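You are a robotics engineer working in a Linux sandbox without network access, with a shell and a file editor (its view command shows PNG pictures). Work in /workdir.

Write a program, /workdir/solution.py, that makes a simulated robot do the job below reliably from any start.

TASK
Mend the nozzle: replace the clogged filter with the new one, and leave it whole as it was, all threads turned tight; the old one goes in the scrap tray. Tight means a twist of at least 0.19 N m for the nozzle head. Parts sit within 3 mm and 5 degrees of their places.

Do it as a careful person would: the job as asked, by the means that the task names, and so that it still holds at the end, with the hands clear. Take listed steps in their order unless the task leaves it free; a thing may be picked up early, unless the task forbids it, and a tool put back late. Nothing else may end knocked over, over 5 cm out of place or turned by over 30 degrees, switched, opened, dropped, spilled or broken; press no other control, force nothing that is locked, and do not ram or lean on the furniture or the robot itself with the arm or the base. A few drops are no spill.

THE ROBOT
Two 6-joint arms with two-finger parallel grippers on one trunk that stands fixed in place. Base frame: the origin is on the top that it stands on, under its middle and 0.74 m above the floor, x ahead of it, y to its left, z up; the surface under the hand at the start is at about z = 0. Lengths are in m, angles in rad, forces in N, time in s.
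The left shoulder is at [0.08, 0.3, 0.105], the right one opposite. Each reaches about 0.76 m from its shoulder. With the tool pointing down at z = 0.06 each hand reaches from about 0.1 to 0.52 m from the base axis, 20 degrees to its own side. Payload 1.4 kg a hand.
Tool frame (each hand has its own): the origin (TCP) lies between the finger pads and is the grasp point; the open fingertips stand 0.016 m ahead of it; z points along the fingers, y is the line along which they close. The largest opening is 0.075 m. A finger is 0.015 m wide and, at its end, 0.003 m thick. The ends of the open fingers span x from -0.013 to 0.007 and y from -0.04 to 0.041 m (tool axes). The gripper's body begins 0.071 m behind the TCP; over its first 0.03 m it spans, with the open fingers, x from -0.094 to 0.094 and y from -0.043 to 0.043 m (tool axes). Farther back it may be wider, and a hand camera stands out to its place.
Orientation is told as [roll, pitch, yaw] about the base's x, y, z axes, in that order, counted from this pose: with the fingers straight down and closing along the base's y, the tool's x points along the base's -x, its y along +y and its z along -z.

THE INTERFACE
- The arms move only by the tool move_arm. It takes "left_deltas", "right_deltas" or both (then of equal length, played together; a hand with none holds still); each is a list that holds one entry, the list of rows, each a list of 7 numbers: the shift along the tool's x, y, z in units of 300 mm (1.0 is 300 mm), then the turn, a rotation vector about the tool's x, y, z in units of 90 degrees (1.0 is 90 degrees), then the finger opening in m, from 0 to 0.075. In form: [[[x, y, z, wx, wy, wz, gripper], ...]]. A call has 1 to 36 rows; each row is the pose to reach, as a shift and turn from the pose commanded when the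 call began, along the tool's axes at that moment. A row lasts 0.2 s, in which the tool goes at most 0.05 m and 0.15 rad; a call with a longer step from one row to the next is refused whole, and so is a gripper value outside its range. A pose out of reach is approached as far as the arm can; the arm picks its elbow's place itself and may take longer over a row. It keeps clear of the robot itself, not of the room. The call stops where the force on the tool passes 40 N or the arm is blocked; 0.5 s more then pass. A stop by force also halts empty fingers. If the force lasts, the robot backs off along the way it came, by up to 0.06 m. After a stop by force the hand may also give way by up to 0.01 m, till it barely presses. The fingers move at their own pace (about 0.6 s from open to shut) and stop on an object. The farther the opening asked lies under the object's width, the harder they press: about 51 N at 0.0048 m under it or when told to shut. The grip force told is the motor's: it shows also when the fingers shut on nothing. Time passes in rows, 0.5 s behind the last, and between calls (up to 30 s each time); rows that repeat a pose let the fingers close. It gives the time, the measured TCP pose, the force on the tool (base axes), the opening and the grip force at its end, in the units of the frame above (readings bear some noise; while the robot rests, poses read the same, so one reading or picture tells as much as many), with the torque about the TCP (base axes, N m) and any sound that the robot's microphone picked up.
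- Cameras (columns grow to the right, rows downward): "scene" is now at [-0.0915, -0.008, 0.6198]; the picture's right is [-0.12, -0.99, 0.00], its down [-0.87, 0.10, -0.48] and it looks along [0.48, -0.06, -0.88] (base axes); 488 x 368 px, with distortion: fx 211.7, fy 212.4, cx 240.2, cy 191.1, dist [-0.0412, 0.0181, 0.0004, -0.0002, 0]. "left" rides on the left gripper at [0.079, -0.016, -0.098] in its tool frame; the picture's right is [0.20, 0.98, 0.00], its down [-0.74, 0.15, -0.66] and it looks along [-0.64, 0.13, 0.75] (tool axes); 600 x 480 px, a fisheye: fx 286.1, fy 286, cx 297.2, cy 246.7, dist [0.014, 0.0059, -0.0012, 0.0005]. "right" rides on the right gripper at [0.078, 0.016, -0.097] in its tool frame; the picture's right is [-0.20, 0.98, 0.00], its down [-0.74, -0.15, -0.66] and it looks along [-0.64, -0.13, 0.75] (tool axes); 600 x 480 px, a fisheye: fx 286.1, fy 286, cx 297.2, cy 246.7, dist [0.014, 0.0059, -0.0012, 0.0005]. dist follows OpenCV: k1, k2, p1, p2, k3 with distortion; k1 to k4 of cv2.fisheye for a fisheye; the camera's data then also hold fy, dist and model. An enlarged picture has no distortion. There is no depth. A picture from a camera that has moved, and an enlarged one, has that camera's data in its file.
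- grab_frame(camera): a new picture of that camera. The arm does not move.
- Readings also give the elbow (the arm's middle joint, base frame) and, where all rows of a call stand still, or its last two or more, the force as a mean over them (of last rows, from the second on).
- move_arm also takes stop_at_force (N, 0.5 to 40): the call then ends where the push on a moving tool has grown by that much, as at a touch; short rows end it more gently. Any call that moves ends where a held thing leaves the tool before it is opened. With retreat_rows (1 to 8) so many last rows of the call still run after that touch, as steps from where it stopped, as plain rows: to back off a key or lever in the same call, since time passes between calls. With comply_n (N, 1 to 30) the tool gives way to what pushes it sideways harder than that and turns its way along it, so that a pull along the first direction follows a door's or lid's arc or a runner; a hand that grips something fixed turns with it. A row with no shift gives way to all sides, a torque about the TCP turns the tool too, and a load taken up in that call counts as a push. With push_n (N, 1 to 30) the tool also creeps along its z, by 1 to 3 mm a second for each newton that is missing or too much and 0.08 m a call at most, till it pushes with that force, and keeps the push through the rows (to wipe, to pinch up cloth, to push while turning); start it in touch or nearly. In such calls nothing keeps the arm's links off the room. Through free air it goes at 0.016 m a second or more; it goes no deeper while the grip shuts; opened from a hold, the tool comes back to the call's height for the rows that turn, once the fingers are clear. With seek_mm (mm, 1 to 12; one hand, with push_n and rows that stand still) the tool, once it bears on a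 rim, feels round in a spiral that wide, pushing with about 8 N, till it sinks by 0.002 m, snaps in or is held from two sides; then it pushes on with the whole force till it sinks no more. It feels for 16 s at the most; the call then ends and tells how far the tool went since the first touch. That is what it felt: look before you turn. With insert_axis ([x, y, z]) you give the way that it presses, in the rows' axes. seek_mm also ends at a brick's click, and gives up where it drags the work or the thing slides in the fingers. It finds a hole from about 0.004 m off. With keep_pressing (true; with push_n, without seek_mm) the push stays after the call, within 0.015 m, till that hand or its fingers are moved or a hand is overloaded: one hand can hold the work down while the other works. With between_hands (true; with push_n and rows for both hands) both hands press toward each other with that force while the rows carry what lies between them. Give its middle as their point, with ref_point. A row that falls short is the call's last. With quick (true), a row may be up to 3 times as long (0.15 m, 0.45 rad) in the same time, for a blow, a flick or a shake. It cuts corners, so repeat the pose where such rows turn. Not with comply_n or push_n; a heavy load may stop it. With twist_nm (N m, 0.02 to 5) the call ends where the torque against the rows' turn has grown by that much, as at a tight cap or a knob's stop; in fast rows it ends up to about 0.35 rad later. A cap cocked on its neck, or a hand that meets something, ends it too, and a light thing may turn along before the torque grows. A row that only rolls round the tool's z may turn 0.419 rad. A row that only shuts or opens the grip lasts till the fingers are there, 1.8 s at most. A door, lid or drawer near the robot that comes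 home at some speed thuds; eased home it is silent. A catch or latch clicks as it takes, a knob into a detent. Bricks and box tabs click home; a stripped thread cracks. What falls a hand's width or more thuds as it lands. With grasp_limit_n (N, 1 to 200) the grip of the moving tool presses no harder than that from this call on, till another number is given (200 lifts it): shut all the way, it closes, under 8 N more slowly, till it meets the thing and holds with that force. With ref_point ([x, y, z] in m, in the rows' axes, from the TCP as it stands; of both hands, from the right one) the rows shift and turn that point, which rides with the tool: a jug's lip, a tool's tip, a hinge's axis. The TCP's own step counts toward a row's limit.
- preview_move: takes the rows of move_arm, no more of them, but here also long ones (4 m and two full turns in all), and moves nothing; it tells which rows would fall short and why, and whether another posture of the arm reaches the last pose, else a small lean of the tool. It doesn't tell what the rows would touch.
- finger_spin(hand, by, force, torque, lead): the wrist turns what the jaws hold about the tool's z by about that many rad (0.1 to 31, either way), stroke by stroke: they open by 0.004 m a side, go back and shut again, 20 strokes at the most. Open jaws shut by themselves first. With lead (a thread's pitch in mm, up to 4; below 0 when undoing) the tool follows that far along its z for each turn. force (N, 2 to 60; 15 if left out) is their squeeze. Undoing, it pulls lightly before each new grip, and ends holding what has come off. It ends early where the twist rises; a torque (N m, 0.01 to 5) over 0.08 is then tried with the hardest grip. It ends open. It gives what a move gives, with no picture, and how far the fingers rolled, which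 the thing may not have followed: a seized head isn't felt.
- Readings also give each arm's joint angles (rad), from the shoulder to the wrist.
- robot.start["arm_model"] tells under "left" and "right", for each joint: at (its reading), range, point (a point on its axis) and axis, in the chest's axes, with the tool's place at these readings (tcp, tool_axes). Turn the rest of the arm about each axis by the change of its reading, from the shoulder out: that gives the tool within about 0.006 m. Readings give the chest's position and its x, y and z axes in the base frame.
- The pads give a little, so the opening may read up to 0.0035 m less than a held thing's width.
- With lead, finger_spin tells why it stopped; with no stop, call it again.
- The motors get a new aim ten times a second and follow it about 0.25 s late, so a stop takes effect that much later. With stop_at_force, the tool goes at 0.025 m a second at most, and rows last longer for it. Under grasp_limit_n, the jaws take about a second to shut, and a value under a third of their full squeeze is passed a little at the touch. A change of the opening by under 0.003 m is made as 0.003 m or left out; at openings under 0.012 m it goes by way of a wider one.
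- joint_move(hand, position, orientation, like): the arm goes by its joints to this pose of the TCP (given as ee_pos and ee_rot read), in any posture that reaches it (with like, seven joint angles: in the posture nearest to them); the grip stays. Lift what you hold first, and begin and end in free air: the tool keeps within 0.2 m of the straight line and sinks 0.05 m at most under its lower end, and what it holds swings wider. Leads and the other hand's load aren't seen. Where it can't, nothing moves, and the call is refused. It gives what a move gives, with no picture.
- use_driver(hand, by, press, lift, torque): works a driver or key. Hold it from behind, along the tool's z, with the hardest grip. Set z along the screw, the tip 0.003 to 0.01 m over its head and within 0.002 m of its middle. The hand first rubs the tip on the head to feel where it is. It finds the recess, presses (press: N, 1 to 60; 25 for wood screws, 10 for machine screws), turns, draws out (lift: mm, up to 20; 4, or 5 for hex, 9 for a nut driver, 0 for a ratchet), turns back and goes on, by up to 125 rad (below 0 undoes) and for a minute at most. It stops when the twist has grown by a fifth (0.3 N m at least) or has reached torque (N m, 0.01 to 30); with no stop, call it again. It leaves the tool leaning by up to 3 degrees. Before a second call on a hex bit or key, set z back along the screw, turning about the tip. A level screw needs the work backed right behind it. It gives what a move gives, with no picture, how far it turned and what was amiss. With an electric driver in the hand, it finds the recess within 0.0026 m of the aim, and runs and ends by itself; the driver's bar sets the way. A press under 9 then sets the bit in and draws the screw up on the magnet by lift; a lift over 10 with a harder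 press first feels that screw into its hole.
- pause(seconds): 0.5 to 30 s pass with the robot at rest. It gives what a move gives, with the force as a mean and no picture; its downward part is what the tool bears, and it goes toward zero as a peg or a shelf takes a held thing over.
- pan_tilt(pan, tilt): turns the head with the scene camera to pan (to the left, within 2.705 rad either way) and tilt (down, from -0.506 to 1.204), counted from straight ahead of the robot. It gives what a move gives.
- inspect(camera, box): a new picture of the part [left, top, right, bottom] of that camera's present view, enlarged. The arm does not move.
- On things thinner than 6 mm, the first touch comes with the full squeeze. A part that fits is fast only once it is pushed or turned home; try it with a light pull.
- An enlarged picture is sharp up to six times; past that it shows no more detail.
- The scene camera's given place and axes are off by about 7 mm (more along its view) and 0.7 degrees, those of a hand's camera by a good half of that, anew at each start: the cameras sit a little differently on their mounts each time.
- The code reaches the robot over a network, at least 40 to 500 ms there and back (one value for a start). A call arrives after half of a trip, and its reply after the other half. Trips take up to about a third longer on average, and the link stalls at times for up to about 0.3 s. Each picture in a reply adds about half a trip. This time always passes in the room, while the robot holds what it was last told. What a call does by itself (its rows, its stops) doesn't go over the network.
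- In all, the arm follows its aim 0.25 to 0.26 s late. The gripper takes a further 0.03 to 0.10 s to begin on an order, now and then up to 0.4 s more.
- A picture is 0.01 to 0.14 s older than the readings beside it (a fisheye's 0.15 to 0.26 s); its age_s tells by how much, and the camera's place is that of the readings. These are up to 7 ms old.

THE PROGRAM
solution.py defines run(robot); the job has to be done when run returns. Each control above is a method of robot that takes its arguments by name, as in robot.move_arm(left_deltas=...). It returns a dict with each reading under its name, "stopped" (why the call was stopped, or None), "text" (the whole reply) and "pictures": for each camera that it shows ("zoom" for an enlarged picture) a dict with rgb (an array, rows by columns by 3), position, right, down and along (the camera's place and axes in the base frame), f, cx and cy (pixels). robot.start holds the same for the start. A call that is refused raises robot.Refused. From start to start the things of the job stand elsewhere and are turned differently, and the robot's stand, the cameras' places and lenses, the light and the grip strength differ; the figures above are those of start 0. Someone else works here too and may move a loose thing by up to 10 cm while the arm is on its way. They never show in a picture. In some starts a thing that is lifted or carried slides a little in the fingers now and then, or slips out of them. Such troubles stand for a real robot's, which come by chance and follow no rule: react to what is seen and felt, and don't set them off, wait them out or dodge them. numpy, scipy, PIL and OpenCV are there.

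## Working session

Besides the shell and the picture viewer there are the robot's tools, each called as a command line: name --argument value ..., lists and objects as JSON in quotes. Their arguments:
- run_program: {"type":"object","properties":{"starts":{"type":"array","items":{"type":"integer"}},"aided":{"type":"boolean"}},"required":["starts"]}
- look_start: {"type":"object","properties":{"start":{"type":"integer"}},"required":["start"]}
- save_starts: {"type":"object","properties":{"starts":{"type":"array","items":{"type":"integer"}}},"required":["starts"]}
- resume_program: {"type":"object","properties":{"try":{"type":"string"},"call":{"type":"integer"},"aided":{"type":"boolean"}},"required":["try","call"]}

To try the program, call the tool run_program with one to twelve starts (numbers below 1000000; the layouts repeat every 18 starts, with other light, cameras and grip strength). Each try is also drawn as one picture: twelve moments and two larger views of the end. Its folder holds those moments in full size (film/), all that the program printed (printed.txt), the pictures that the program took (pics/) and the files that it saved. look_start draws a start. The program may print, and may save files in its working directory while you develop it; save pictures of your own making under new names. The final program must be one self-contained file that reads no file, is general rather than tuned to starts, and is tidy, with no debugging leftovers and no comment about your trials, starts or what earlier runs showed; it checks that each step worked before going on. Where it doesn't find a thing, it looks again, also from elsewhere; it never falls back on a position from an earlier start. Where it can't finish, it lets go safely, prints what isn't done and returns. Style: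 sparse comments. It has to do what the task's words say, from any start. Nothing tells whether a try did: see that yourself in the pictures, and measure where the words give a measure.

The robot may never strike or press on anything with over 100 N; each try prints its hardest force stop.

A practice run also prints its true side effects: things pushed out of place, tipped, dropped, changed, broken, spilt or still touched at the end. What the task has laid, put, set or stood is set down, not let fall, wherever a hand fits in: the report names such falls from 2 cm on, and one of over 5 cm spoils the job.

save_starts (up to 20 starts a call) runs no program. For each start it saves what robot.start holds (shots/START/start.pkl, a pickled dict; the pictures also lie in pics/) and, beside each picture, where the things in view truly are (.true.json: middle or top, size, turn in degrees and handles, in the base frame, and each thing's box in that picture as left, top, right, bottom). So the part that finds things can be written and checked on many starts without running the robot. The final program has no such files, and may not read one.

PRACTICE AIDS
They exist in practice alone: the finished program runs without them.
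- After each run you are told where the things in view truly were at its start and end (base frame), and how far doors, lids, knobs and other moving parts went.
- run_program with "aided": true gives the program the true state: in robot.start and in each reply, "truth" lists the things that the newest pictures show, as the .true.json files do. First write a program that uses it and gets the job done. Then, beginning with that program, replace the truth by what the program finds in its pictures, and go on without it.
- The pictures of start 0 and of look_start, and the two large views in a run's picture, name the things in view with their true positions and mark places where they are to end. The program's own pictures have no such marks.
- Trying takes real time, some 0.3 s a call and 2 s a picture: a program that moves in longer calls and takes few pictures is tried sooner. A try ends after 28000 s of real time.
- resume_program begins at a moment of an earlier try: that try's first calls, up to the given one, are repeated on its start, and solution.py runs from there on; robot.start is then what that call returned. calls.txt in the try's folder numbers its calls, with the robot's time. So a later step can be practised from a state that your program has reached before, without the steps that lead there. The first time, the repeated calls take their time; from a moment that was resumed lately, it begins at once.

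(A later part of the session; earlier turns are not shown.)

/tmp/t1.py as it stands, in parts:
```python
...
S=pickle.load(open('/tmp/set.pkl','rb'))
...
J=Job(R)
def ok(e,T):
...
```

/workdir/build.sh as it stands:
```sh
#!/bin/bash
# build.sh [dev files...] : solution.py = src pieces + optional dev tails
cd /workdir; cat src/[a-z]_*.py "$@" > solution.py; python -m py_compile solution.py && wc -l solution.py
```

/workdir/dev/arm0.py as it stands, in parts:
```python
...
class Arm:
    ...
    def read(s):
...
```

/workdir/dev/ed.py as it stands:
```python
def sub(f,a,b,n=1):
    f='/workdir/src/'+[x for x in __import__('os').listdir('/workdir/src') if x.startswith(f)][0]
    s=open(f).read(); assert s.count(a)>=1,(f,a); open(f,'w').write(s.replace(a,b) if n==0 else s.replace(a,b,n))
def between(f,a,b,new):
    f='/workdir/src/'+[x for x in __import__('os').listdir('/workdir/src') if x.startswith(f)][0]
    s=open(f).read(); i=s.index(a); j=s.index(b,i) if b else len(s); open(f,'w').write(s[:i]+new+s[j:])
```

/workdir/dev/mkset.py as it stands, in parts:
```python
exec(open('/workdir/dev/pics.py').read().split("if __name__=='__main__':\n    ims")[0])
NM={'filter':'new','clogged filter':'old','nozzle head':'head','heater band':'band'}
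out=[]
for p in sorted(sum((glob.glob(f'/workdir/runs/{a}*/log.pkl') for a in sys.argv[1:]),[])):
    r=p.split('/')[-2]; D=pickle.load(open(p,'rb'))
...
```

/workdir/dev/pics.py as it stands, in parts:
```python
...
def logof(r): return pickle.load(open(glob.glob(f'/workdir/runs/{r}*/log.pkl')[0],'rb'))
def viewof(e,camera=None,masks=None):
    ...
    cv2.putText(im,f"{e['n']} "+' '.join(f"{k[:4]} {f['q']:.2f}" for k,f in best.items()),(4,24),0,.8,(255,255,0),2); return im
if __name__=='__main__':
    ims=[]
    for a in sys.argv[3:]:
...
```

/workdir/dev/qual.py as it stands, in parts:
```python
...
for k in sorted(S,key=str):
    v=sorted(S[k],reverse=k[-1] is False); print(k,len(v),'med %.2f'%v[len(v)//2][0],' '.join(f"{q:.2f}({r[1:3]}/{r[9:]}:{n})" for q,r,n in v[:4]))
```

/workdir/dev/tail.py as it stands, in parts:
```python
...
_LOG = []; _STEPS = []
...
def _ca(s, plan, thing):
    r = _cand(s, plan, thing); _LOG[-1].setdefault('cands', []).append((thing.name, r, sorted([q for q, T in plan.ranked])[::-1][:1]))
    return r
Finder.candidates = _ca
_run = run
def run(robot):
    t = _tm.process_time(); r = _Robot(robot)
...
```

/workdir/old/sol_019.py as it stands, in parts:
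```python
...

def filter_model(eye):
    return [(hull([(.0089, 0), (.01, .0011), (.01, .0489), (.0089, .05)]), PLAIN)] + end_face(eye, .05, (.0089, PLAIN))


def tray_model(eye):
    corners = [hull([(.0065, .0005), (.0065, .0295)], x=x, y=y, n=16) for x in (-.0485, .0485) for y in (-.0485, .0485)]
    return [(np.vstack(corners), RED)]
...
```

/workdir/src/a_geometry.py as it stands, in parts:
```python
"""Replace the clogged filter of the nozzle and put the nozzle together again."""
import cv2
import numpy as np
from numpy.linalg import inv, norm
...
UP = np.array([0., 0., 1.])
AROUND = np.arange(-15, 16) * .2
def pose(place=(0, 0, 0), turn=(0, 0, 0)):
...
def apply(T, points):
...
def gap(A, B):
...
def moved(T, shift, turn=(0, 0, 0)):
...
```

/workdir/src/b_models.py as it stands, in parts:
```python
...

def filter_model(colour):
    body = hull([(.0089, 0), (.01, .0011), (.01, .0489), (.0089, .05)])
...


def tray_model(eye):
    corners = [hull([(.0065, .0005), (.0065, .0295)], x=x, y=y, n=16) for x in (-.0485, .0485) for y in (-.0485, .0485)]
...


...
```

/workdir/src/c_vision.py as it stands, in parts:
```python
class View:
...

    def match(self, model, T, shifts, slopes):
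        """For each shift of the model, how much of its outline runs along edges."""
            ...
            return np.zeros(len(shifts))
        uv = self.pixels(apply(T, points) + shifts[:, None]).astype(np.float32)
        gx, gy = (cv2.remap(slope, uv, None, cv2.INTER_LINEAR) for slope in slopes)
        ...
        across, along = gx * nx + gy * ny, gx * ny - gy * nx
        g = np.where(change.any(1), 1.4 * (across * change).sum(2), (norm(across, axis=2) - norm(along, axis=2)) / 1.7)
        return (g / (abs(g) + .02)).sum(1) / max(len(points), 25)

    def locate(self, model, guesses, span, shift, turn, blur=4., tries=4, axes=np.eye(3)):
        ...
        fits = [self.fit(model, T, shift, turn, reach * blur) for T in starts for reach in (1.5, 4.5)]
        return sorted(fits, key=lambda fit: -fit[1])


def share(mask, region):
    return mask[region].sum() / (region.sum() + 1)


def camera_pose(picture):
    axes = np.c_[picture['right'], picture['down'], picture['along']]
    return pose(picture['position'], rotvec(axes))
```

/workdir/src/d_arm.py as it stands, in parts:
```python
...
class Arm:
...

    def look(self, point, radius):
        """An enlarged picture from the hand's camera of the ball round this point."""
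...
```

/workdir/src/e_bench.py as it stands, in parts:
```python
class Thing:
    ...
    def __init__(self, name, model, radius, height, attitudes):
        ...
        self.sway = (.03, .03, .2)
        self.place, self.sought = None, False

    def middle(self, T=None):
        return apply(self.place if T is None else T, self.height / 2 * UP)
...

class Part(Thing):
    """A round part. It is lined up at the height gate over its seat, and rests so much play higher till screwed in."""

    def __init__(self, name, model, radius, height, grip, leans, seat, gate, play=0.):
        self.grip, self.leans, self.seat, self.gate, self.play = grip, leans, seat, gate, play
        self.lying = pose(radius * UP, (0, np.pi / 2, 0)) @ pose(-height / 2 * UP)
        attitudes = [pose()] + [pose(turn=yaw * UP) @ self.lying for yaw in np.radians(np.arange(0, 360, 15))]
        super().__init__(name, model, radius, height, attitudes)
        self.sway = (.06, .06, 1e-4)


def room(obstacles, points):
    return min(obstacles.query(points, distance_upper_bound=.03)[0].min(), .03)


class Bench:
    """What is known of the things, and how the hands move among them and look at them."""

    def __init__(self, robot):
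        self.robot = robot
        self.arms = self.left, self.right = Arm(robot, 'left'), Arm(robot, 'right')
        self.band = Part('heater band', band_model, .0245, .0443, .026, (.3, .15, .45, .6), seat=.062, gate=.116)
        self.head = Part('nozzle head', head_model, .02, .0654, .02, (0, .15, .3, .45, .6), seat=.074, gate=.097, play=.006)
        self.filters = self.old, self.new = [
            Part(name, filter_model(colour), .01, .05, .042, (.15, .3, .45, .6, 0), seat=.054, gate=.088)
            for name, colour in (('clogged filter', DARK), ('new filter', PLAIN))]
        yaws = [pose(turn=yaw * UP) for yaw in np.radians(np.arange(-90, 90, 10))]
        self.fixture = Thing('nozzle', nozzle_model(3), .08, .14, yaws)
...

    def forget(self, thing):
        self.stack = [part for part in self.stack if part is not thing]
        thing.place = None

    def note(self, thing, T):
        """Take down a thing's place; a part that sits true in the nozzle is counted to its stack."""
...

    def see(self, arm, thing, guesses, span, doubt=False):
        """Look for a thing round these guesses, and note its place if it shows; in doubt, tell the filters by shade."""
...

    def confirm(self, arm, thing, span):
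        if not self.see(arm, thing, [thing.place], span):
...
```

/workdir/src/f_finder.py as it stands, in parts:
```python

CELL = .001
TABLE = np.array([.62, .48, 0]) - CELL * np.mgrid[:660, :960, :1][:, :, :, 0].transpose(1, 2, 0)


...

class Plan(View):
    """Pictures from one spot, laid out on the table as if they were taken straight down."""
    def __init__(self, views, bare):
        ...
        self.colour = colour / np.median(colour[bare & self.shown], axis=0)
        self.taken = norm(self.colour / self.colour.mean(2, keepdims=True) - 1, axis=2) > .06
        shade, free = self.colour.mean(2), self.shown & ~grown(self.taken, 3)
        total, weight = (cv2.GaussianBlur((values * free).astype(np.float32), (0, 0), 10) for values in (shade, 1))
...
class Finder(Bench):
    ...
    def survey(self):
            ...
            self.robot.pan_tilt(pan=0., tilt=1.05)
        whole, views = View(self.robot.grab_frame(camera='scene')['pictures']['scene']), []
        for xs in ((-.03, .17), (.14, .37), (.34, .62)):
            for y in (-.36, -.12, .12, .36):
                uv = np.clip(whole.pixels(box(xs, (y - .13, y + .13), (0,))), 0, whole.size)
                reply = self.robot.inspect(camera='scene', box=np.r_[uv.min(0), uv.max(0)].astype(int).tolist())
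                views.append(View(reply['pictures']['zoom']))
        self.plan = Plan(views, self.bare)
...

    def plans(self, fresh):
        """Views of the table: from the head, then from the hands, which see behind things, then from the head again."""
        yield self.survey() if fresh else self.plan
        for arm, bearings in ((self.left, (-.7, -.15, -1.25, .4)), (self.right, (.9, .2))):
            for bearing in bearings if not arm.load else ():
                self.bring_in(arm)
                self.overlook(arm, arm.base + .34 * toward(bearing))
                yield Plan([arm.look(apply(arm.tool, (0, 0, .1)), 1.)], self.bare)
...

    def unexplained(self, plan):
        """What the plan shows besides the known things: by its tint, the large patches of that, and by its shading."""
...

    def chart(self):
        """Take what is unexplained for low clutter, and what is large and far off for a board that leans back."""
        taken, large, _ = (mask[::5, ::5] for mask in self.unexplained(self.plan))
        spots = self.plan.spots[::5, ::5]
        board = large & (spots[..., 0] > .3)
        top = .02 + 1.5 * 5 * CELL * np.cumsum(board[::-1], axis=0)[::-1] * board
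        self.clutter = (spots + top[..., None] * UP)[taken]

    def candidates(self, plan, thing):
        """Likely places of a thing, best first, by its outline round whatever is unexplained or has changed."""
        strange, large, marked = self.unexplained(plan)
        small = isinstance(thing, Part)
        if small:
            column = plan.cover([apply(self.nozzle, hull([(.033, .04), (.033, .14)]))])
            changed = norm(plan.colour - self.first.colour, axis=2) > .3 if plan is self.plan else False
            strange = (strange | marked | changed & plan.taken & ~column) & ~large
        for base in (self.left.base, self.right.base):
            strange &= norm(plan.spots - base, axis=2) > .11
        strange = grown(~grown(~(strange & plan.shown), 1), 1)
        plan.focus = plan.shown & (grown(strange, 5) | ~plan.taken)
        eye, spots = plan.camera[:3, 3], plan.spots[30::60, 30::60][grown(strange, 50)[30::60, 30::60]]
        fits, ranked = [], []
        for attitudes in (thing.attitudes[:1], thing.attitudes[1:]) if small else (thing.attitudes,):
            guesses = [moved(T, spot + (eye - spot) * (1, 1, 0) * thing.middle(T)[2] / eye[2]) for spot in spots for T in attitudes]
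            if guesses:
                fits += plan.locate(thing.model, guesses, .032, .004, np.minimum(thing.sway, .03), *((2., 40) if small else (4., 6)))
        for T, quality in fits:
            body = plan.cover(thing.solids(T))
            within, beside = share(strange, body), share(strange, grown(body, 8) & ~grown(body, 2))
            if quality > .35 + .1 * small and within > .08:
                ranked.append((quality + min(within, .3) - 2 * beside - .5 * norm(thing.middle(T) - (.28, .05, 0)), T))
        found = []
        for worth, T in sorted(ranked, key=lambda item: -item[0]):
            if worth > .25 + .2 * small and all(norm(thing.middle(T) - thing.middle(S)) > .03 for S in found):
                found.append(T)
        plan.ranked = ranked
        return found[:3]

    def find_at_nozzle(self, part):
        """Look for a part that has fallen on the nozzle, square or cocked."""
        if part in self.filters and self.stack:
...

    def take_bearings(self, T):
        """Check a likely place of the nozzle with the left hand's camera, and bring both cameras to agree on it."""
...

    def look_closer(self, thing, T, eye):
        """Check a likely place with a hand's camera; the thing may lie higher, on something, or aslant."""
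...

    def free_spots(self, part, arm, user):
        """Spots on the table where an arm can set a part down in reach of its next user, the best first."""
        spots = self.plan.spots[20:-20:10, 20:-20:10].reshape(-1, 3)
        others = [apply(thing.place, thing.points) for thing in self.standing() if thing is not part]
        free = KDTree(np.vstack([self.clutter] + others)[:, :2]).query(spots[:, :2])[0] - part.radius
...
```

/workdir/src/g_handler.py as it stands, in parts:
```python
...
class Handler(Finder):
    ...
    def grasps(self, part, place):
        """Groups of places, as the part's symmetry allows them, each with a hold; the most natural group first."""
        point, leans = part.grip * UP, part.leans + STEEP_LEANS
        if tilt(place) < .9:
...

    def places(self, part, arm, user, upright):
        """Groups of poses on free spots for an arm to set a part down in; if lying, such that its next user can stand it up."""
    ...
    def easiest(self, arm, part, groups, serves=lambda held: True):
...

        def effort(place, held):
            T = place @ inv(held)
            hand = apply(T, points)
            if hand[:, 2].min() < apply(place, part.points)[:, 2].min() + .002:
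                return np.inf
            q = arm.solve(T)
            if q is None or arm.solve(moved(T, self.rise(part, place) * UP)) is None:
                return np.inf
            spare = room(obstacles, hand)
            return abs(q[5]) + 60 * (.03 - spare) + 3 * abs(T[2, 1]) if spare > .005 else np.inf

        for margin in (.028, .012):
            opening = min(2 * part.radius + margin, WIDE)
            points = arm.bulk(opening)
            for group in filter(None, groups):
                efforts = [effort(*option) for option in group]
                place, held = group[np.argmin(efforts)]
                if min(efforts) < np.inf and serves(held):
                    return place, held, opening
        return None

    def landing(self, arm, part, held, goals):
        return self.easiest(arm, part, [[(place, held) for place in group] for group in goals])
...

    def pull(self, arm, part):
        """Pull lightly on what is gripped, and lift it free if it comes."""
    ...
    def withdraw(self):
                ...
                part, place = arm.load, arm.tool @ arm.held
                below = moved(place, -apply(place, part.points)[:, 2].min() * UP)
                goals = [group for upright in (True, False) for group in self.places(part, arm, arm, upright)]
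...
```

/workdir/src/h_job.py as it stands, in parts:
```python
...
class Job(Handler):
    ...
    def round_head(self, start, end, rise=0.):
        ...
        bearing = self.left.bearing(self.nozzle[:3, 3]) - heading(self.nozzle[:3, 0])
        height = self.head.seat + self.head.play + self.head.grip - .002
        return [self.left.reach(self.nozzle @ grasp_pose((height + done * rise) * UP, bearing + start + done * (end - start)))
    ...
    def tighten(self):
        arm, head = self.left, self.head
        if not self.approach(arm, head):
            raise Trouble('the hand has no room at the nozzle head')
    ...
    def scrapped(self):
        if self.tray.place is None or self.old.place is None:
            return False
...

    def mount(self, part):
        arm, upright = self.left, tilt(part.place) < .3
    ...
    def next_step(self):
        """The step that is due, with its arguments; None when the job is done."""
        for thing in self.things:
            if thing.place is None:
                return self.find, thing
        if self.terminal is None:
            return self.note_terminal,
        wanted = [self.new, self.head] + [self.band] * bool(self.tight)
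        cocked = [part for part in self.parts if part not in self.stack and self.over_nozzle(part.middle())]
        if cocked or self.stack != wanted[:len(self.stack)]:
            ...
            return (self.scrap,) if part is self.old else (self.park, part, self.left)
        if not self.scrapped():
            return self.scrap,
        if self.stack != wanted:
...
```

View /workdir/m1.png

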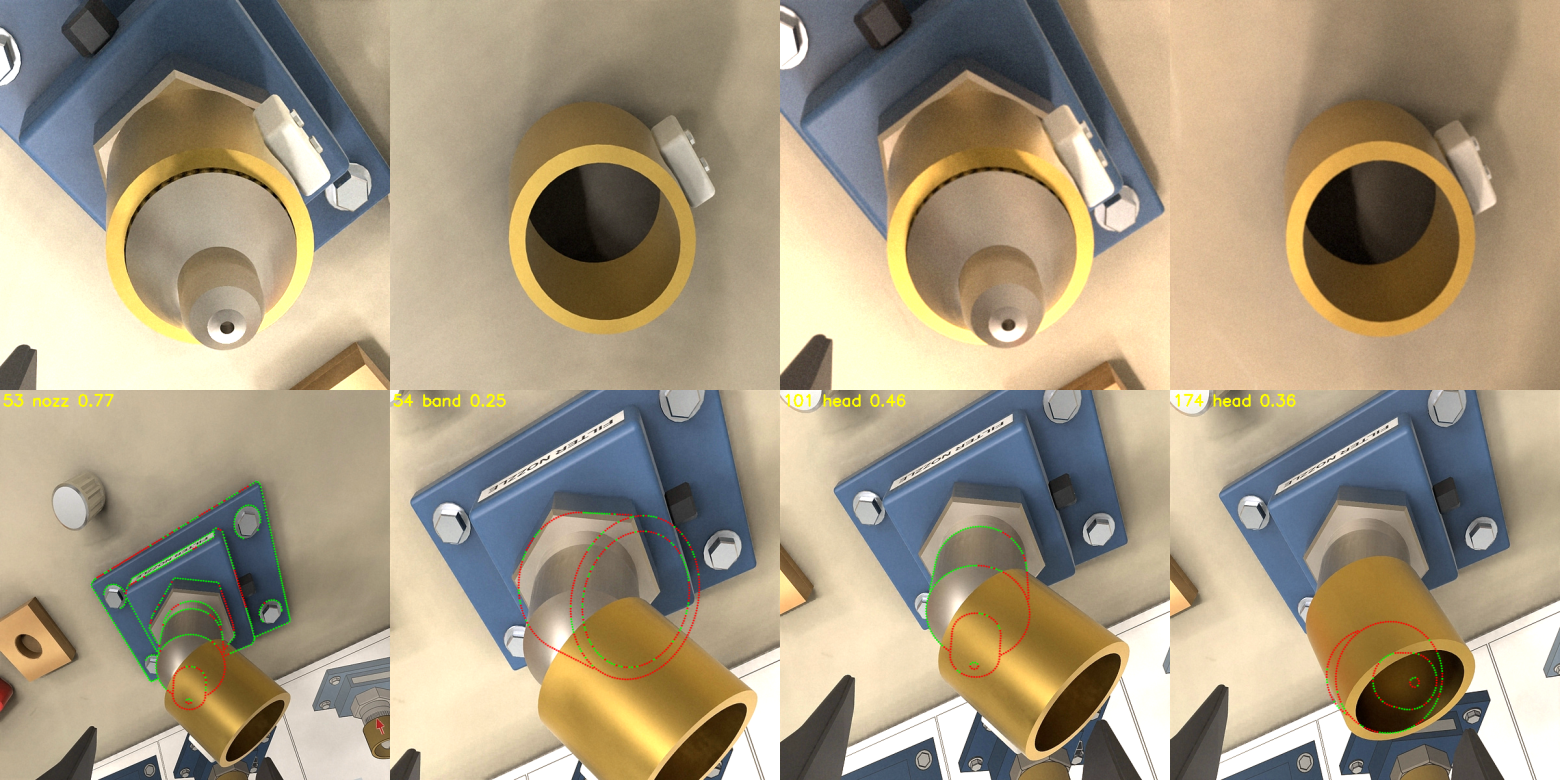

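```bash
cd /workdir && cp -r src old/src_022 && cat > /tmp/p1.py <<'E'
exec(open('/workdir/dev/ed.py').read())
# ---- vision
sub('c',"""        return sorted(fits, key=lambda fit: -fit[1])
""","""        return sorted(fits, key=lambda fit: -fit[1])

    def proof(self, model, T):
        \"\"\"The share of a model's outline along which edges run.\"\"\"
        points, normals, change = self.outline(model, T)
        if len(points) < 15:
            return 0.
        uv = self.pixels(apply(T, points))
        offset, strength = self.edges(uv, normals, change, 2)
        across, along = (norm(slope[0], axis=1) for slope in resolved(self.fine_slopes, uv[None], normals))
        return np.sum((abs(offset) < 1.2) & (strength > .012) & (across > 2 * along)) / max(len(points), 30)

    def search(self, thing, guesses, span, plausible):
        \"\"\"The best proven pose of a thing near these guesses, and its proof; weak fits are shaken and tried again.\"\"\"
        def judged(T):
            return T, self.proof(thing.model, T) * plausible(T)

        fits = [judged(T) for T, _ in self.locate(thing.model, guesses, span, .008, thing.sway, tries=16)]
        random = np.random.default_rng(0)
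        for attempt in range(80):
            fits.sort(key=lambda fit: -fit[1])
            if fits[0][1] > .8:
                break
            T = fits[attempt % min(4, len(fits)) * (attempt < 50)][0]
            ray = thing.middle(T) - self.camera[:3, 3]
            shift = random.normal(0, .003, 3) + random.normal(0, .006) * ray / norm(ray)
            T = moved(swung(thing.middle(T), random.normal(0, 1.5, 3) * min(thing.sway[:2])) @ T, shift)
            fits.append(judged(self.fit(thing.model, T, .008, thing.sway, 9)[0]))
        return max(fits, key=lambda fit: fit[1])


def resolved(slopes, uv, normals):
    \"\"\"The picture's slopes at outline points, across the outline and along it.\"\"\"
    gx, gy = (cv2.remap(slope, uv.astype(np.float32), None, cv2.INTER_LINEAR) for slope in slopes)
    nx, ny = normals.T[:, :, None].astype(np.float32)
    return gx * nx + gy * ny, gx * ny - gy * nx
""")
between('c',"        uv = self.pixels(apply(T, points) + shifts[:, None])","        g = np.where(change.any(1), 1.4","""        across, along = resolved(slopes, self.pixels(apply(T, points) + shifts[:, None]), normals)
""")
sub('c',"    def match(self","""    @cached_property
    def fine_slopes(self):
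        return self.slopes(1.)

    def match(self""")
sub('a',"import cv2\n","from functools import cached_property\n\nimport cv2\n")
# ---- arm
sub('d',"    def look(self, point","""    def solids(self):
        \"\"\"Rough solids round the upper arm, the forearm and the hand.\"\"\"
        cube = box(*[(-.05, .05)] * 3)
        joints = self.points[1], self.reading[self.side + '_elbow'], apply(self.tool, (-.045, 0, -.22))
        return [np.vstack([cube + a, cube + b]) for a, b in zip(joints, joints[1:])] + [apply(self.tool, self.bulk())]

    def look(self, point""")
# ---- bench
between('e',"        self.place, self.sought","    def middle","""        self.place = self.last = None
        self.misses = 0

""")
between('e',"class Part(Thing):","def room(","""class Part(Thing):
    \"\"\"A round part, held at one of its waists (height, radius), and lying at one of its slants.

    It is lined up at the height gate over its seat, and rests so much play higher till it is screwed in.\"\"\"

    def __init__(self, name, model, height, waists, leans, seat, gate, play=0., slants=(np.pi / 2,)):
        super().__init__(name, model, waists[0][1], height, [pose()])
        self.waists, self.leans, self.seat, self.gate, self.play = waists, leans, seat, gate, play
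        self.sway = (.06, .06, 1e-4)
        for slant in slants:
            T = pose(turn=(0, slant, 0)) @ pose(-height / 2 * UP)
            self.attitudes += [pose(-self.lowest(T) * UP, yaw * UP) @ T for yaw in np.radians(np.arange(0, 360, 12))]
        self.lying = self.attitudes[1]

    def lowest(self, T):
        return apply(T, self.points)[:, 2].min()

    def breadth(self, held):
        \"\"\"How wide it is between the pads, given its pose in the tool frame.\"\"\"
        if abs(held[1, 2]) > .7:
            return self.height
        return 2 * min(self.waists, key=lambda waist: abs(waist[0] - apply(inv(held), PAD)[2]))[1]


""")
between('e',"        self.band = Part(","        yaws = [pose","""        self.band = Part('heater band', band_model, .0443, [(.026, .0245)], (.3, .15, .45, .6), seat=.062, gate=.116)
        self.head = Part('nozzle head', head_model, .0654, [(.02, .02), (.009, .02), (.056, .009)], (0, .15, .3, .45, .6),
                         seat=.074, gate=.097, play=.006, slants=(np.pi / 2, 2.))
        self.filters = self.old, self.new = [
            Part(name, filter_model, .05, [(.042, .01), (.025, .01)], (.15, .3, .45, .6, 0), seat=.054, gate=.088)
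            for name in ('clogged filter', 'new filter')]
""")
between('b',"def filter_model(colour):","def tray_model","""def filter_model(eye):
    body = hull([(.0089, 0), (.01, .0011), (.01, .0489), (.0089, .05)])
    return [(body, PLAIN)] + end_face(eye, .05, (.0089, PLAIN))


""")
sub('e',"""        self.stack = [part for part in self.stack if part is not thing]
        thing.place = None
""","""        self.stack = [part for part in self.stack if part is not thing]
        if thing.place is not None:
            thing.place, thing.last = None, thing.place
""")
sub('e',"    def forget(self","""    def over_tray(self, point):
        return self.tray.place is not None and abs(apply(inv(self.tray.place), point)[:2]).max() < .05

    def forget(self""")
between('e',"    def see(self, arm","    def confirm(","""    def plausible(self, view, obstacles, part, T):
        \"\"\"Whether a part could rest so; a filter must have its own shade, and not be the other one.\"\"\"
        if part in self.filters:
            other = self.old if part is self.new else self.new
            if other.place is not None and norm(other.middle() - part.middle(T)) < .017:
                return False
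            shade = view.image[::3, ::3].mean(2)
            body = shade[view.cover(part.solids(T))[::3, ::3]] / np.median(shade)
            if not len(body) or (np.quantile(body, .25) > .6 if part is self.old else np.quantile(body, .25) < .4):
                return False
        return part.lowest(T) > -.009 and (part.lowest(T) < .011 or room(obstacles, apply(T, part.points)) < .008)

    def see(self, arm, thing, guesses, span, doubt=False):
        \"\"\"Look for a thing round these guesses, and note its place if it shows; in doubt, more proof is needed.\"\"\"
        small = thing in self.parts
        at_nozzle = small and self.over_nozzle(thing.middle(guesses[0]))
        if at_nozzle:
            before = self.nozzle
            self.see_nozzle(arm)
            guesses = [self.nozzle @ inv(before) @ T for T in guesses]
        middle = np.mean([thing.middle(T) for T in guesses], axis=0)
        view, obstacles = arm.look(middle, np.hypot(thing.radius, thing.height / 2) + .012 + span), self.obstacles(arm, thing)

        def plausible(T):
            return not (doubt and small) or self.plausible(view, obstacles, thing, T)

        T, proof = view.search(thing, guesses, span, plausible)
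        if at_nozzle:
            view.masks += [apply(self.nozzle, BORE)] * (thing in self.filters)
            seat = self.nozzle @ pose((thing.seat + thing.play / 2) * UP, heading((inv(self.nozzle) @ T)[:3, 0]) * UP)
            seat = view.fit(thing.model, seat, (.0003, .0003, .004), (.005, .005, 1e-4), 13)[0]
            seated = view.proof(thing.model, seat) * plausible(seat)
            T, proof = (seat, seated) if seated > proof - .07 else (T, proof)
        elif small and tilt(T) > .3:
            ray, height = thing.middle(T) - view.camera[:3, 3], thing.lowest(T) - .004 * self.over_tray(thing.middle(T))
            T = moved(T, -height * ray / ray[2]) if abs(height) < -.009 * ray[2] / norm(ray) else T
        needed = (.48, .62) if thing is not self.band else (.48, .55 if at_nozzle else .82)
        if proof > needed[doubt] - .12 * (not small):
            self.note(thing, T)
            return True
        return False

""")
# ---- finder
sub('f',"np.array([.62, .48, 0]) - CELL * np.mgrid[:660, :960, :1]","np.array([.62, .7, 0]) - CELL * np.mgrid[:660, :1400, :1]")
sub('f',"""        self.taken = norm(self.colour / self.colour.mean(2, keepdims=True) - 1, axis=2) > .06
""","""        self.taken = self.shown & (norm(self.colour / self.colour.mean(2, keepdims=True) - 1, axis=2) > .06)
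        self.red = self.colour[..., 0] > 2.2 * self.colour[..., 1]
""")
sub('f',"""            for y in (-.36, -.12, .12, .36):
                uv = np.clip(whole.pixels(box(xs, (y - .13, y + .13), (0,))), 0, whole.size)""","""            for y in (-.56, -.28, 0, .28, .56):
                uv = np.clip(whole.pixels(box(xs, (y - .15, y + .15), (0,))), 0, whole.size)""")
sub('f',"views.append(View(reply['pictures']['zoom']))","views.append(View(reply['pictures']['zoom'], masks=self.left.solids() + self.right.solids()))")
sub('f',"(-.7, -.15, -1.25, .4)), (self.right, (.9, .2)))","(-.7, -.15, -1.25, .4, 1.)), (self.right, (.9, .2, -.5)))")
between('f',"    def chart(self):","    def take_bearings","""    def chart(self):
        \"\"\"Take what is unexplained for low clutter, and what is large and far off for a board that leans back.\"\"\"
        taken, large, _ = self.unexplained(self.plan)
        spots = self.plan.spots[::4, ::4]
        tops = self.plan.pixels(spots + LOW * UP).astype(np.float32)
        low = taken[::4, ::4] & (cv2.remap(self.plan.taken.astype(np.uint8), tops, None, cv2.INTER_NEAREST) > 0)
        board = large[::4, ::4] & (spots[..., 0] > .3)
        top = LOW + 1.5 * 4 * CELL * np.cumsum(board[::-1], axis=0)[::-1] * board
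        self.clutter = (spots + top[..., None] * UP)[low | board]

    def novelties(self, plan, part):
        \"\"\"Where a lost part may be: on what was not there at first, or where it was last.\"\"\"
        taken, large, marked = self.unexplained(plan)
        changed = norm(self.plan.colour - self.first.colour, axis=2) > .2
        same = ~changed & ~grown(self.plan.cover(part.solids(part.last)), 10)
        if plan is self.plan:
            column = plan.cover([apply(self.nozzle, hull([(.033, .04), (.033, .14)]))])
            strange = (taken | marked) & ~same | changed & plan.cover(self.fixture.solids()) & ~column
        else:
            strange = (taken & ~large | marked) & ~grown(same & self.unexplained(self.plan)[0], 12)
        strange |= plan.cover([apply(self.tray.place, box((-.047, .047), (-.047, .047), (.03,)))]) & ~plan.red
        others = [solid for other in self.parts if other.place is not None for solid in other.solids()]
        return strange & ~grown(plan.cover(others), 8)

    def candidates(self, plan, thing):
        \"\"\"Likely places of a thing, best first: by its outline round what is strange, then the largest strange patches.\"\"\"
        strange, large, marked = self.unexplained(plan)
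        small = thing in self.parts
        lost = small and thing.last is not None
        if small:
            strange = self.novelties(plan, thing) if lost else (strange | marked) & ~large
        for base in (self.left.base, self.right.base):
            strange &= lost | (norm(plan.spots - base, axis=2) > .11)
        strange = grown(~grown(~(strange & plan.shown), 1), 1)
        plan.focus = plan.shown & (grown(strange, 5) | ~plan.taken)
        eye, spots = plan.camera[:3, 3], plan.spots[30::60, 30::60][grown(strange, 50)[30::60, 30::60]]

        def over(spot, T):
            return moved(T, spot + (eye - spot) * (1, 1, 0) * thing.middle(T)[2] / eye[2])

        ranked = []
        for attitudes in (thing.attitudes[:1], thing.attitudes[1:]) if small else (thing.attitudes,):
            guesses = [over(spot, T) for spot in spots for T in attitudes]
            effort = (2., 40) if small else (4., 6)
            for T, quality in plan.locate(thing.model, guesses, .032, .004, np.minimum(thing.sway, .03), *effort) if guesses else ():
                body = plan.cover(thing.solids(T))
                within, beside = share(strange, body), share(strange, grown(body, 8) & ~grown(body, 2))
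                worth = quality + min(within, .3) - 2 * beside - .5 * norm(thing.middle(T) - (.28, .05, 0))
                if quality > .35 + .1 * small and within > .08 and worth > .25 + .2 * small:
                    ranked.append((worth, T))
        found = distinct(thing, ranked)
        if lost:
            _, _, sizes, centres = cv2.connectedComponentsWithStats(grown(strange, 3).astype(np.uint8))
            found += distinct(thing, [(area, over(plan.spots[int(v), int(u)], thing.lying))
                                      for area, (u, v) in zip(sizes[:, 4], centres) if 400 < area < 9000])
        return found

    def find_at_nozzle(self, part, turn):
        \"\"\"Look for a part that has fallen on the nozzle, square or cocked.\"\"\"
        if part in self.filters and self.stack:
            return False
        self.bring_in(self.left)
        self.overlook(self.left, self.nozzle[:3, 3], turn)
        turns = [turn for turn in grid(1., .25) if norm(turn) < 1.05]
        heights = np.arange(part.seat + part.height / 2, self.top() + part.height / 2, .014)
        guesses = [self.nozzle @ pose(z * UP, turn) @ pose(-part.height / 2 * UP) for z in heights for turn in turns]
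        return self.see(self.left, part, guesses, .025, doubt=True)

""")
sub('f',"CELL = .001\n","CELL = .001\nLOW = .019  # height taken for clutter\n")
sub('f',"class Plan(View):","""def distinct(thing, ranked):
    \"\"\"The three best of these (worth, place) that lie apart.\"\"\"
    found = []
    for _, T in sorted(ranked, key=lambda item: -item[0]):
        if all(norm(thing.middle(T) - thing.middle(S)) > .03 for S in found):
            found.append(T)
    return found[:3]


class Plan(View):""")
between('f',"    def look_closer(","    def free_spots","""    def look_closer(self, thing, T):
        \"\"\"Check a likely place with a hand's camera.\"\"\"
        if thing is self.fixture:
            return self.take_bearings(levelled(T))
        middle = thing.middle(T)
        arm = self.left if norm(middle - self.left.base) < .56 or middle[1] > 0 else self.right
        self.bring_in(arm)
        if thing is self.tray:
            guesses = [spun(levelled(T), turn) for turn in (0, -.15, .15)]
        else:
            guesses = [moved(S, (*(middle - thing.middle(S))[:2], rise)) for S in thing.attitudes for rise in (.001, .013)]
        for turn in (0, 1.3 * np.sign(wrap(arm.bearing(self.nozzle[:3, 3]) - arm.bearing(middle)))):
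            self.overlook(arm, middle, turn)
            if self.see(arm, thing, guesses, .03, doubt=True):
                return True
        return False

    def looks(self, thing):
        \"\"\"The close looks to take for a thing, each as a method and its arguments, the likeliest first.\"\"\"
        lost = thing in self.parts and thing.last is not None
        for plan in self.plans(self.plan is None or thing.last is not None or thing.misses):
            if lost and plan is self.plan and share(plan.red, plan.cover(self.tray.solids())) < .6:
                self.find(self.tray)
            tried = []
            for T in self.candidates(plan, thing):
                if all(norm(thing.middle(T) - thing.middle(S)) > .02 for S in tried):
                    tried.append(T)
                    yield self.look_closer, thing, T
            if lost and plan is self.plan:
                yield from ((self.find_at_nozzle, thing, turn) for turn in (0, -1.4, 1.4))

    def find(self, thing):
        self.forget(thing)
        for look, *arguments in self.looks(thing):
            with suppress(Trouble):
                if look(*arguments):
                    thing.misses = 0
                    self.chart()
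                    return
        thing.misses += 1
        raise Trouble(f'the {thing.name} is nowhere to be seen')

""")
sub('a',"from functools","from contextlib import suppress\nfrom functools")
sub('f',"""        spots = self.plan.spots[20:-20:10, 20:-20:10].reshape(-1, 3)
""","""        spots = self.plan.spots[::10, ::10][~grown(~self.plan.shown, 20)[::10, ::10]]
""")
# ---- handler
between('g',"        point, leans = part.grip","    def places(","""        leans, first = part.leans + STEEP_LEANS, part.waists[0][0] * UP
        if tilt(place) < .9:
            spins, yaws = ([0.], AROUND[abs(np.sin(AROUND)) < .6]) if part is self.band else (AROUND, [0.])
            return [[(spun(place, spin), inv(grasp_pose(first, yaw, lean))) for spin in spins for yaw in yaws] for lean in leans]
        ends = [place] + [place @ swung(part.height / 2 * UP, (np.pi, 0, 0))] * (part is not self.head)
        sides = [grasp_pose((min(part.radius - .015, 0), 0, z), 0, lean) for z, _ in part.waists
                 for lean in leans if lean > (.5 if z == first[2] else 1.2)]
        by_ends = grasp_pose((-abs(part.radius - .015), 0, part.height / 2), 0, np.pi / 2) @ swung(PAD, np.pi / 2 * UP)
        return [[(spun(T, heading(-T[2]) + roll), inv(grasp @ swung(PAD, turn * UP))) for T in ends for turn in (0, np.pi) for roll in rolls]
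                for rolls in ((0,), (-.2, .2), (-.45, .45)) for grasp in sides + [by_ends] * (part is not self.head)]

""")
between('g',"        def effort(place, held):","    def landing(","""        def effort(place, held):
            T = place @ inv(held)
            hand = apply(T, points)
            if hand[:, 2].min() < part.lowest(place) + .002:
                return np.inf
            q = arm.solve(T)
            if q is None or arm.solve(moved(T, self.rise(part, place) * UP)) is None:
                return np.inf
            spare = room(obstacles, hand)
            return abs(q[5]) + 60 * (.03 - spare) + 3 * abs(T[2, 1]) if spare > least else np.inf

        for margin, least in ((.028, .005), (.012, .005), (.009, .0025)):
            for group in filter(None, groups):
                opening = min(part.breadth(group[0][1]) + margin, WIDE)
                points = arm.bulk(opening)
                efforts = [effort(*option) for option in group]
                place, held = group[np.argmin(efforts)]
                if min(efforts) < np.inf and serves(held):
                    return place, held, opening
        return None

""")
between('g',"        self.bring_in(arm)\n        for _ in range(5):","    def pull(","""        blind = False
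        for _ in range(6):
            choice = self.easiest(arm, part, self.grasps(part, part.place), lambda held: not goals or self.landing(arm, part, held, goals))
            if not choice:
                return False
            expected, held, opening = choice
            part.place, lying = expected, bool(tilt(expected) > .9)
            self.bring_in(arm)
            self.travel(arm, self.hover(arm, part, expected @ inv(held)))
            arm.open(opening)
            if not (blind or self.see(arm, part, [expected], .03, doubt=lying)):
                self.overlook(arm, part.middle())
                self.confirm(arm, part, .03)
                blind = lying
                continue
            change = gap(expected, part.place)
            if norm(change[:3]) < .012 and norm(change[3:]) < .12:
                arm.settle(self.hover(arm, part, part.place @ inv(held)), .003)
                arm.straight(moved(part.place @ inv(held), .005 * UP))
                if norm(gap(arm.tool, arm.target)[:3]) > .013 or not (self.see(arm, part, [part.place], .01, doubt=lying) or lying):
                    break
                if arm.settle(part.place @ inv(held), .0012):
                    return True
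        self.forget(part)
        raise Trouble(f'the hand does not get round the {part.name}')

    def grip(self, arm, part, force=35):
        arm.shut(force)
        if not -.004 < arm.width - part.breadth(inv(arm.tool) @ part.place) < (.008 if part is self.band else .002):
            self.forget(part)
            raise Trouble(f'the fingers missed the {part.name}')

""")
sub('g',"-apply(place, part.points)[:, 2].min() * UP","-part.lowest(place) * UP")
# ---- job
sub('h',"self.head.grip","self.head.waists[0][0]")
between('h',"        if self.tray.place is None or self.old.place is None:","    def mount(","""        return self.old.place is not None and self.over_tray(self.old.middle()) and self.old.lowest(self.old.place) < .024

""")
between('h',"        for thing in self.things:\n            if thing.place is None","        if self.terminal is None","""        for thing in self.things:
            if thing.place is None and thing.misses < 2:
                return self.find, thing
            if thing.place is None and thing is not self.old:
                return None
""")
sub('h',"for part in self.parts if part not in self.stack and","for part in self.standing()[2:] if part not in self.stack and")
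sub('h',"        if not self.scrapped():\n            return self.scrap,","        if self.old.place is not None and not self.scrapped():\n            return self.scrap,")
E
python /tmp/p1.py && python - <<'E'
s=open('/workdir/dev/tail.py').read()
s=s.replace("sorted([q for q, T in plan.ranked])[::-1][:1]","plan.camera[:3, 3]")
s=s.replace("_run = run\n","""_see = Bench.see
def _sv(s, arm, thing, guesses, span, doubt=False):
    r = _see(s, arm, thing, guesses, span, doubt); e = _LOG[-1]
    best = sorted(e['fits'], key=lambda f: -f['q'])[:2]
    e['see'] = dict(thing=thing.name, guesses=np.array(guesses, 'f4'), span=span, doubt=doubt, ok=r, T=thing.place, proof=_PROOFS[:], nozzle=s.nozzle, tray=s.tray.place)
    if r: best = [dict(best[0], T=thing.place, q=max(_PROOFS), solids=thing.model(apply(inv(thing.place), e['camera'][:3, 3])))]
    elif _PROOFS: best = [dict(best[0], T=_BEST[0][0], q=_BEST[0][1], solids=thing.model(apply(inv(_BEST[0][0]), e['camera'][:3, 3])))]
    e['fits'] = best
    return r
Bench.see = _sv
_PROOFS = []; _BEST = []; _search, _proof = View.search, View.proof
def _sr(s, *a):
    r = _search(s, *a); _PROOFS[:] = [r[1]]; _BEST[:] = [r]; return r
def _pr(s, *a):
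    r = _proof(s, *a); _PROOFS.append(r); return r
View.search, View.proof = _sr, _pr
_run = run
""")
open('/workdir/dev/tail.py','w').write(s)
E
./build.sh dev/tail.py
```

```text
1564 solution.py
```

```bash
cd /workdir && cat > /tmp/p2.py <<'E'
exec(open('/workdir/dev/ed.py').read())
between('f',"    def plans(self, fresh):","    def unexplained","""    def plans(self):
        \"\"\"Views of the table: from the head, then from the hands, which see behind things, then from the head again.\"\"\"
        yield self.plan
        for arm, bearings in ((self.left, (-.7, -.15, -1.25, .4, 1.)), (self.right, (.9, .2, -.5))):
            for bearing in bearings:
                with suppress(Trouble):
                    self.bring_in(arm)
                    self.overlook(arm, arm.base + .34 * toward(bearing))
                    yield Plan([arm.look(apply(arm.tool, (0, 0, .1)), 1.)], self.bare)
        yield self.survey()

""")
between('f',"        for plan in self.plans(self.plan is None","            tried = []","""        if self.plan is None or thing.last is not None or thing.misses:
            self.survey()
        if lost and share(self.plan.red, self.plan.cover(self.tray.solids())) < .6:
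            self.find(self.tray)
        for plan in self.plans():
""")
E
python /tmp/p2.py; cat > dev/cands.py <<'E'
exec(open('/workdir/dev/pics.py').read().split("if __name__=='__main__':\n    ims")[0])
import time
NM={'filter':'new filter'}
def surveys(D):
    G=[]
    for e in D['log']:
        if 'survey' in e['stack'] and e['kind']=='grab_frame': G.append([e])
        elif 'survey' in e['stack'] and e['kind']=='inspect': G[-1].append(e)
    return G
def one(r):
    D=logof(r); out=[]
    class R: start=D['start']
    G=surveys(D); seen=set(); J=Job(R); bare=J.bare
    tn=[t for t in D['start']['truth'] if t['name']=='nozzle head'][0]['centre']
    first=Plan([viewof(e) for e in G[0][1:]],bare)
    for g in G:
        n=g[-1]['n']; k=[i for i,s in enumerate(D['steps']) if s['n0']<n<=s['n1']][0]; s=D['steps'][k]
        if g is G[0]: k=2; s=D['steps'][2]
        if not s['name'].startswith('find') or s['places']['nozzle'] is None: continue
        for t in J.things:
            t.place=s['places'][t.name]; L=[x['places'][t.name] for x in D['steps'][:k+1] if x['places'][t.name] is not None]; t.last=L[-1] if L else None
        thing=[t for t in J.things if s['name']=='find '+t.name][0]; thing.place=None
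        tr=[t for t in g[0]['reply'].get('truth',[]) if NM.get(t['name'],t['name'])==thing.name and 'centre' in t]
        c=np.array(tr[0]['centre'])+np.r_[J.nozzle[:2,3]-tn[:2],0] if tr else np.zeros(3)
        key=(thing.name,tuple((c/.02).round()))
        if key in seen: continue
        seen.add(key); t0=time.time()
        J.first=first; J.plan=Plan([viewof(e) for e in g[1:]],~first.taken) if g is not G[0] else first
        C=J.candidates(J.plan,thing)
        out.append(f"{r[2:]}:{n} {thing.name[:4]} {I(c*1000)} d={[int(1000*norm((thing.middle(T)-c)[:2])) for T in C]} {time.time()-t0:.0f}s")
    return out
def I(v): return '['+' '.join(f'{x:.0f}' for x in v)+']'
if __name__=='__main__':
    from multiprocessing import Pool
    rs=[p.split('/')[-2]+'/../'+p.split('/')[-2] for p in []] or [p.split('/')[-2] for p in sorted(sum((glob.glob(f'/workdir/runs/{a}*/log.pkl') for a in sys.argv[1:]),[]))]
    with Pool(2) as P:
        for o in P.imap(one,rs): print(' | '.join(x.replace('_start','/') for x in o),flush=True)
E
OMP_NUM_THREADS=1 timeout 570 python dev/cands.py 021 022
```

```text
1/19:16 new  [389 13 25] d=[14] 9s | 1/19:219 clog [308 -158 14] d=[7, 697, 97, 17] 7s | 1/19:441 heat [321 349 22] d=[16, 17, 249, 593] 13s
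1/20:16 new  [319 32 25] d=[15] 9s
1/21:16 new  [321 16 25] d=[18, 197, 142] 8s
1/22:16 new  [142 -121 25] d=[4] 7s | 1/22:250 nozz [130 158 33] d=[2, 647, 3, 461] 17s
1/23:16 new  [166 45 25] d=[7] 7s
1/24:16 new  [298 307 25] d=[20, 332] 9s
1/25:16 new  [298 -91 25] d=[8] 7s | 1/25:238 clog [298 -283 14] d=[8, 837, 283, 11, 292] 5s
1/26:16 new  [400 81 25] d=[19] 9s
1/27:16 new  [325 -37 25] d=[4] 9s
1/30:16 new  [388 -38 25] d=[9, 606] 10s
1/34:16 new  [79 -29 25] d=[6] 7s | 1/34:201 new  [55 4 10] d=[11, 459, 558, 539] 7s
1/47:16 new  [467 152 25] d=[9] 10s
2/18:16 new  [226 79 25] d=[12] 8s | 2/18:68 heat [327 126 135] d=[639, 98, 293] 12s | 2/18:115 nozz [311 115 107] d=[629, 122, 282] 21s
2/20:16 new  [317 32 25] d=[12] 9s | 2/20:68 heat [299 265 22] d=[12, 11, 818, 254] 9s | 2/20:181 clog [286 -70 10] d=[10, 500, 12, 499, 450] 7s | 2/20:251 clog [291 -203 14] d=[8, 39, 355, 334, 8] 4s | 2/20:348 clog [290 -204 14] d=[7, 358, 7, 714] 7s | 2/20:710 new  [278 -23 10] d=[13, 73, 39, 529, 411] 7s
2/21:16 new  [323 16 25] d=[15, 51, 198] 7s | 2/21:85 heat [297 261 22] d=[13, 16, 313, 503] 8s | 2/21:226 new  [354 17 10] d=[19, 257, 270, 589, 12, 572] 7s | 2/21:286 new  [369 189 10] d=[409, 8, 101, 14, 415, 757] 7s
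2/23:16 new  [166 46 25] d=[8] 7s | 2/23:143 nozz [299 246 18] d=[11, 22, 3, 801, 302] 15s
2/26:16 new  [399 81 25] d=[17, 223] 8s | 2/26:68 heat [300 360 22] d=[14, 14, 895, 199] 10s | 2/26:152 nozz [406 535 19] d=[1079, 237, 31] 20s
2/28:16 new  [311 101 25] d=[2, 439] 8s | 2/28:174 clog [381 -36 14] d=[3, 532, 6, 603] 6s | 2/28:248 nozz [269 456 33] d=[1, 966, 3, 491] 17s | 2/28:412 heat [269 411 23] d=[5, 9, 918, 448] 9s | 2/28:551 heat [269 410 23] d=[346, 3, 914, 8, 345] 12s
2/31:16 new  [410 34 25] d=[11] 7s | 2/31:85 heat [298 266 22] d=[1, 2, 752, 813] 10s
2/32:16 new  [232 -87 25] d=[2] 7s | 2/32:241 nozz [320 -12 20] d=[4, 27, 261, 220] 20s
2/33:16 new  [285 104 25] d=[11] 9s | 2/33:196 clog [402 37 29] d=[9, 41, 609, 553, 19] 6s | 2/33:423 heat [292 360 22] d=[13, 13, 211, 280] 11s
2/34:16 new  [77 -24 25] d=[6] 7s | 2/34:171 clog [155 -231 14] d=[10, 238, 295, 784] 6s | 2/34:258 clog [156 -229 14] d=[10, 279, 162, 12] 7s
```

```bash
cd /workdir && cat > /tmp/t7.py <<'E'
exec(open('/tmp/t1.py').read().split("if __name__=='__main__':\n    C")[0])
from multiprocessing import Pool
J.see_nozzle=lambda arm:None; J.bring_in=lambda arm:None; J.overlook=lambda *a:None
PR=[]; _s=View.search
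def sr(s,*a):
    r=_s(s,*a); PR[:]=[r]; return r
View.search=sr
def one(i):
    e=S[i]; p=getattr(J,e['who'])
    for t in J.things: t.place=e['places'][t.name]
    p.place=None
    J.stack=[x for x in J.parts if x is not p and x.place is not None and J.over_nozzle(x.middle()) and not (x is J.band and e['who']!='band' and e['mode']!='find_at_nozzle')]
    if e['who'] in('old','new'): J.stack=[]
    v=viewof(e); J.left.look=lambda *a:v; PR.clear()
    if e['mode']=='find_at_nozzle': r=J.find_at_nozzle(p,0)
    else: r=J.see(J.left,p,[e['guess']],.03 if e['st']=='approach' else .012)
    if not PR: return None
    T=p.place if r else PR[0][0]
    t=e['truth'].get(e['who']); there=t is not None and J.over_nozzle(t[0])
    return i,r,bool(ok(e,T)),v.proof(p.model,T) if r else PR[0][1],norm(p.middle(T)-p.middle(e['T'])),there,T
I=[i for i,e in enumerate(S) if e['mode']==sys.argv[1]]
if sys.argv[1]=='confirm': I=[i for i in I if i%2 or S[i]['q']<.65]
else:
    seen=collections.Counter(); K=[]
    for i in I:
        k=S[i]['r'],S[i]['who']; seen[k]+=1
        if seen[k]<3: K.append(i)
    I=K
with Pool(2) as P: Rr=[r for r in P.map(one,I,2) if r]
C=collections.defaultdict(list)
for i,r,o,q,d,there,T in Rr:
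    e=S[i]; C[e['who'],'noz' if there else 'off','accepted' if r else 'refused','ok' if o else 'wrong'].append((q,e['r'][2:].replace('_start','/')+':%d'%e['n'],d))
for k in sorted(C):
    v=sorted(C[k],reverse=k[2]=='refused'); print(*k,len(v),'med %.2f'%v[len(v)//2][0],' '.join(f"{q:.2f}({n})" for q,n,d in v[:4]),'moved',np.percentile([x[2]*1000 for x in v],(50,90,100)).round(1))
E
OMP_NUM_THREADS=1 timeout 280 python /tmp/t7.py confirm; OMP_NUM_THREADS=1 timeout 290 python /tmp/t7.py find_at_nozzle
```

```text
band noz accepted ok 54 med 0.20 0.06(1/30:32) 0.09(1/30:443) 0.09(1/22:45) 0.09(1/27:36) moved [1.1 2.5 3.1]
band noz refused ok 1 med 0.33 0.33(2/26:40) moved [3.9 3.9 3.9]
band off accepted ok 34 med 0.98 0.94(1/21:383) 0.95(2/31:349) 0.95(1/27:366) 0.95(2/31:343) moved [ 0.   0.  17.8]
band off refused wrong 12 med 0.18 0.23(2/28:662) 0.22(2/28:428) 0.22(2/28:532) 0.20(2/28:610) moved [ 9.6 23.5 24.6]
head noz accepted ok 50 med 0.28 0.11(1/25:400) 0.13(1/24:61) 0.13(1/47:68) 0.13(1/25:74) moved [1.1 2.  2.5]
head noz refused wrong 5 med 0.30 0.35(2/18:76) 0.34(2/18:97) 0.30(2/18:86) 0.27(2/18:91) moved [29.1 30.1 30.1]
head off accepted ok 26 med 0.84 0.73(1/24:204) 0.76(1/26:204) 0.77(1/47:226) 0.79(1/47:138) moved [0.  0.  0.2]
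head off refused wrong 1 med 0.13 0.13(1/22:231) moved [8. 8. 8.]
new noz accepted ok 7 med 0.63 0.14(1/30:217) 0.25(2/23:303) 0.54(1/47:220) 0.63(2/28:217) moved [0.8 2.3 2.8]
new off accepted ok 25 med 0.81 0.39(2/21:444) 0.54(2/21:267) 0.60(1/19:227) 0.63(2/21:242) moved [ 0.1  7.  11.3]
new off accepted wrong 5 med 0.58 0.45(2/20:762) 0.52(2/20:789) 0.58(2/20:792) 0.73(2/20:716) moved [22.2 29.9 32.9]
new off refused wrong 1 med 0.30 0.30(2/20:765) moved [46.5 46.5 46.5]
old noz accepted ok 20 med 0.31 0.06(1/25:142) 0.08(1/30:145) 0.14(2/34:137) 0.17(1/26:143) moved [1.5 2.3 2.7]
old off accepted ok 13 med 0.82 0.15(2/20:211) 0.19(2/20:206) 0.44(2/20:232) 0.79(1/22:167) moved [0.1 8.4 9.1]
old off refused wrong 6 med 0.35 0.40(1/19:186) 0.40(1/19:177) 0.38(1/19:190) 0.35(1/19:195) moved [24.7 37.  41.4]
```

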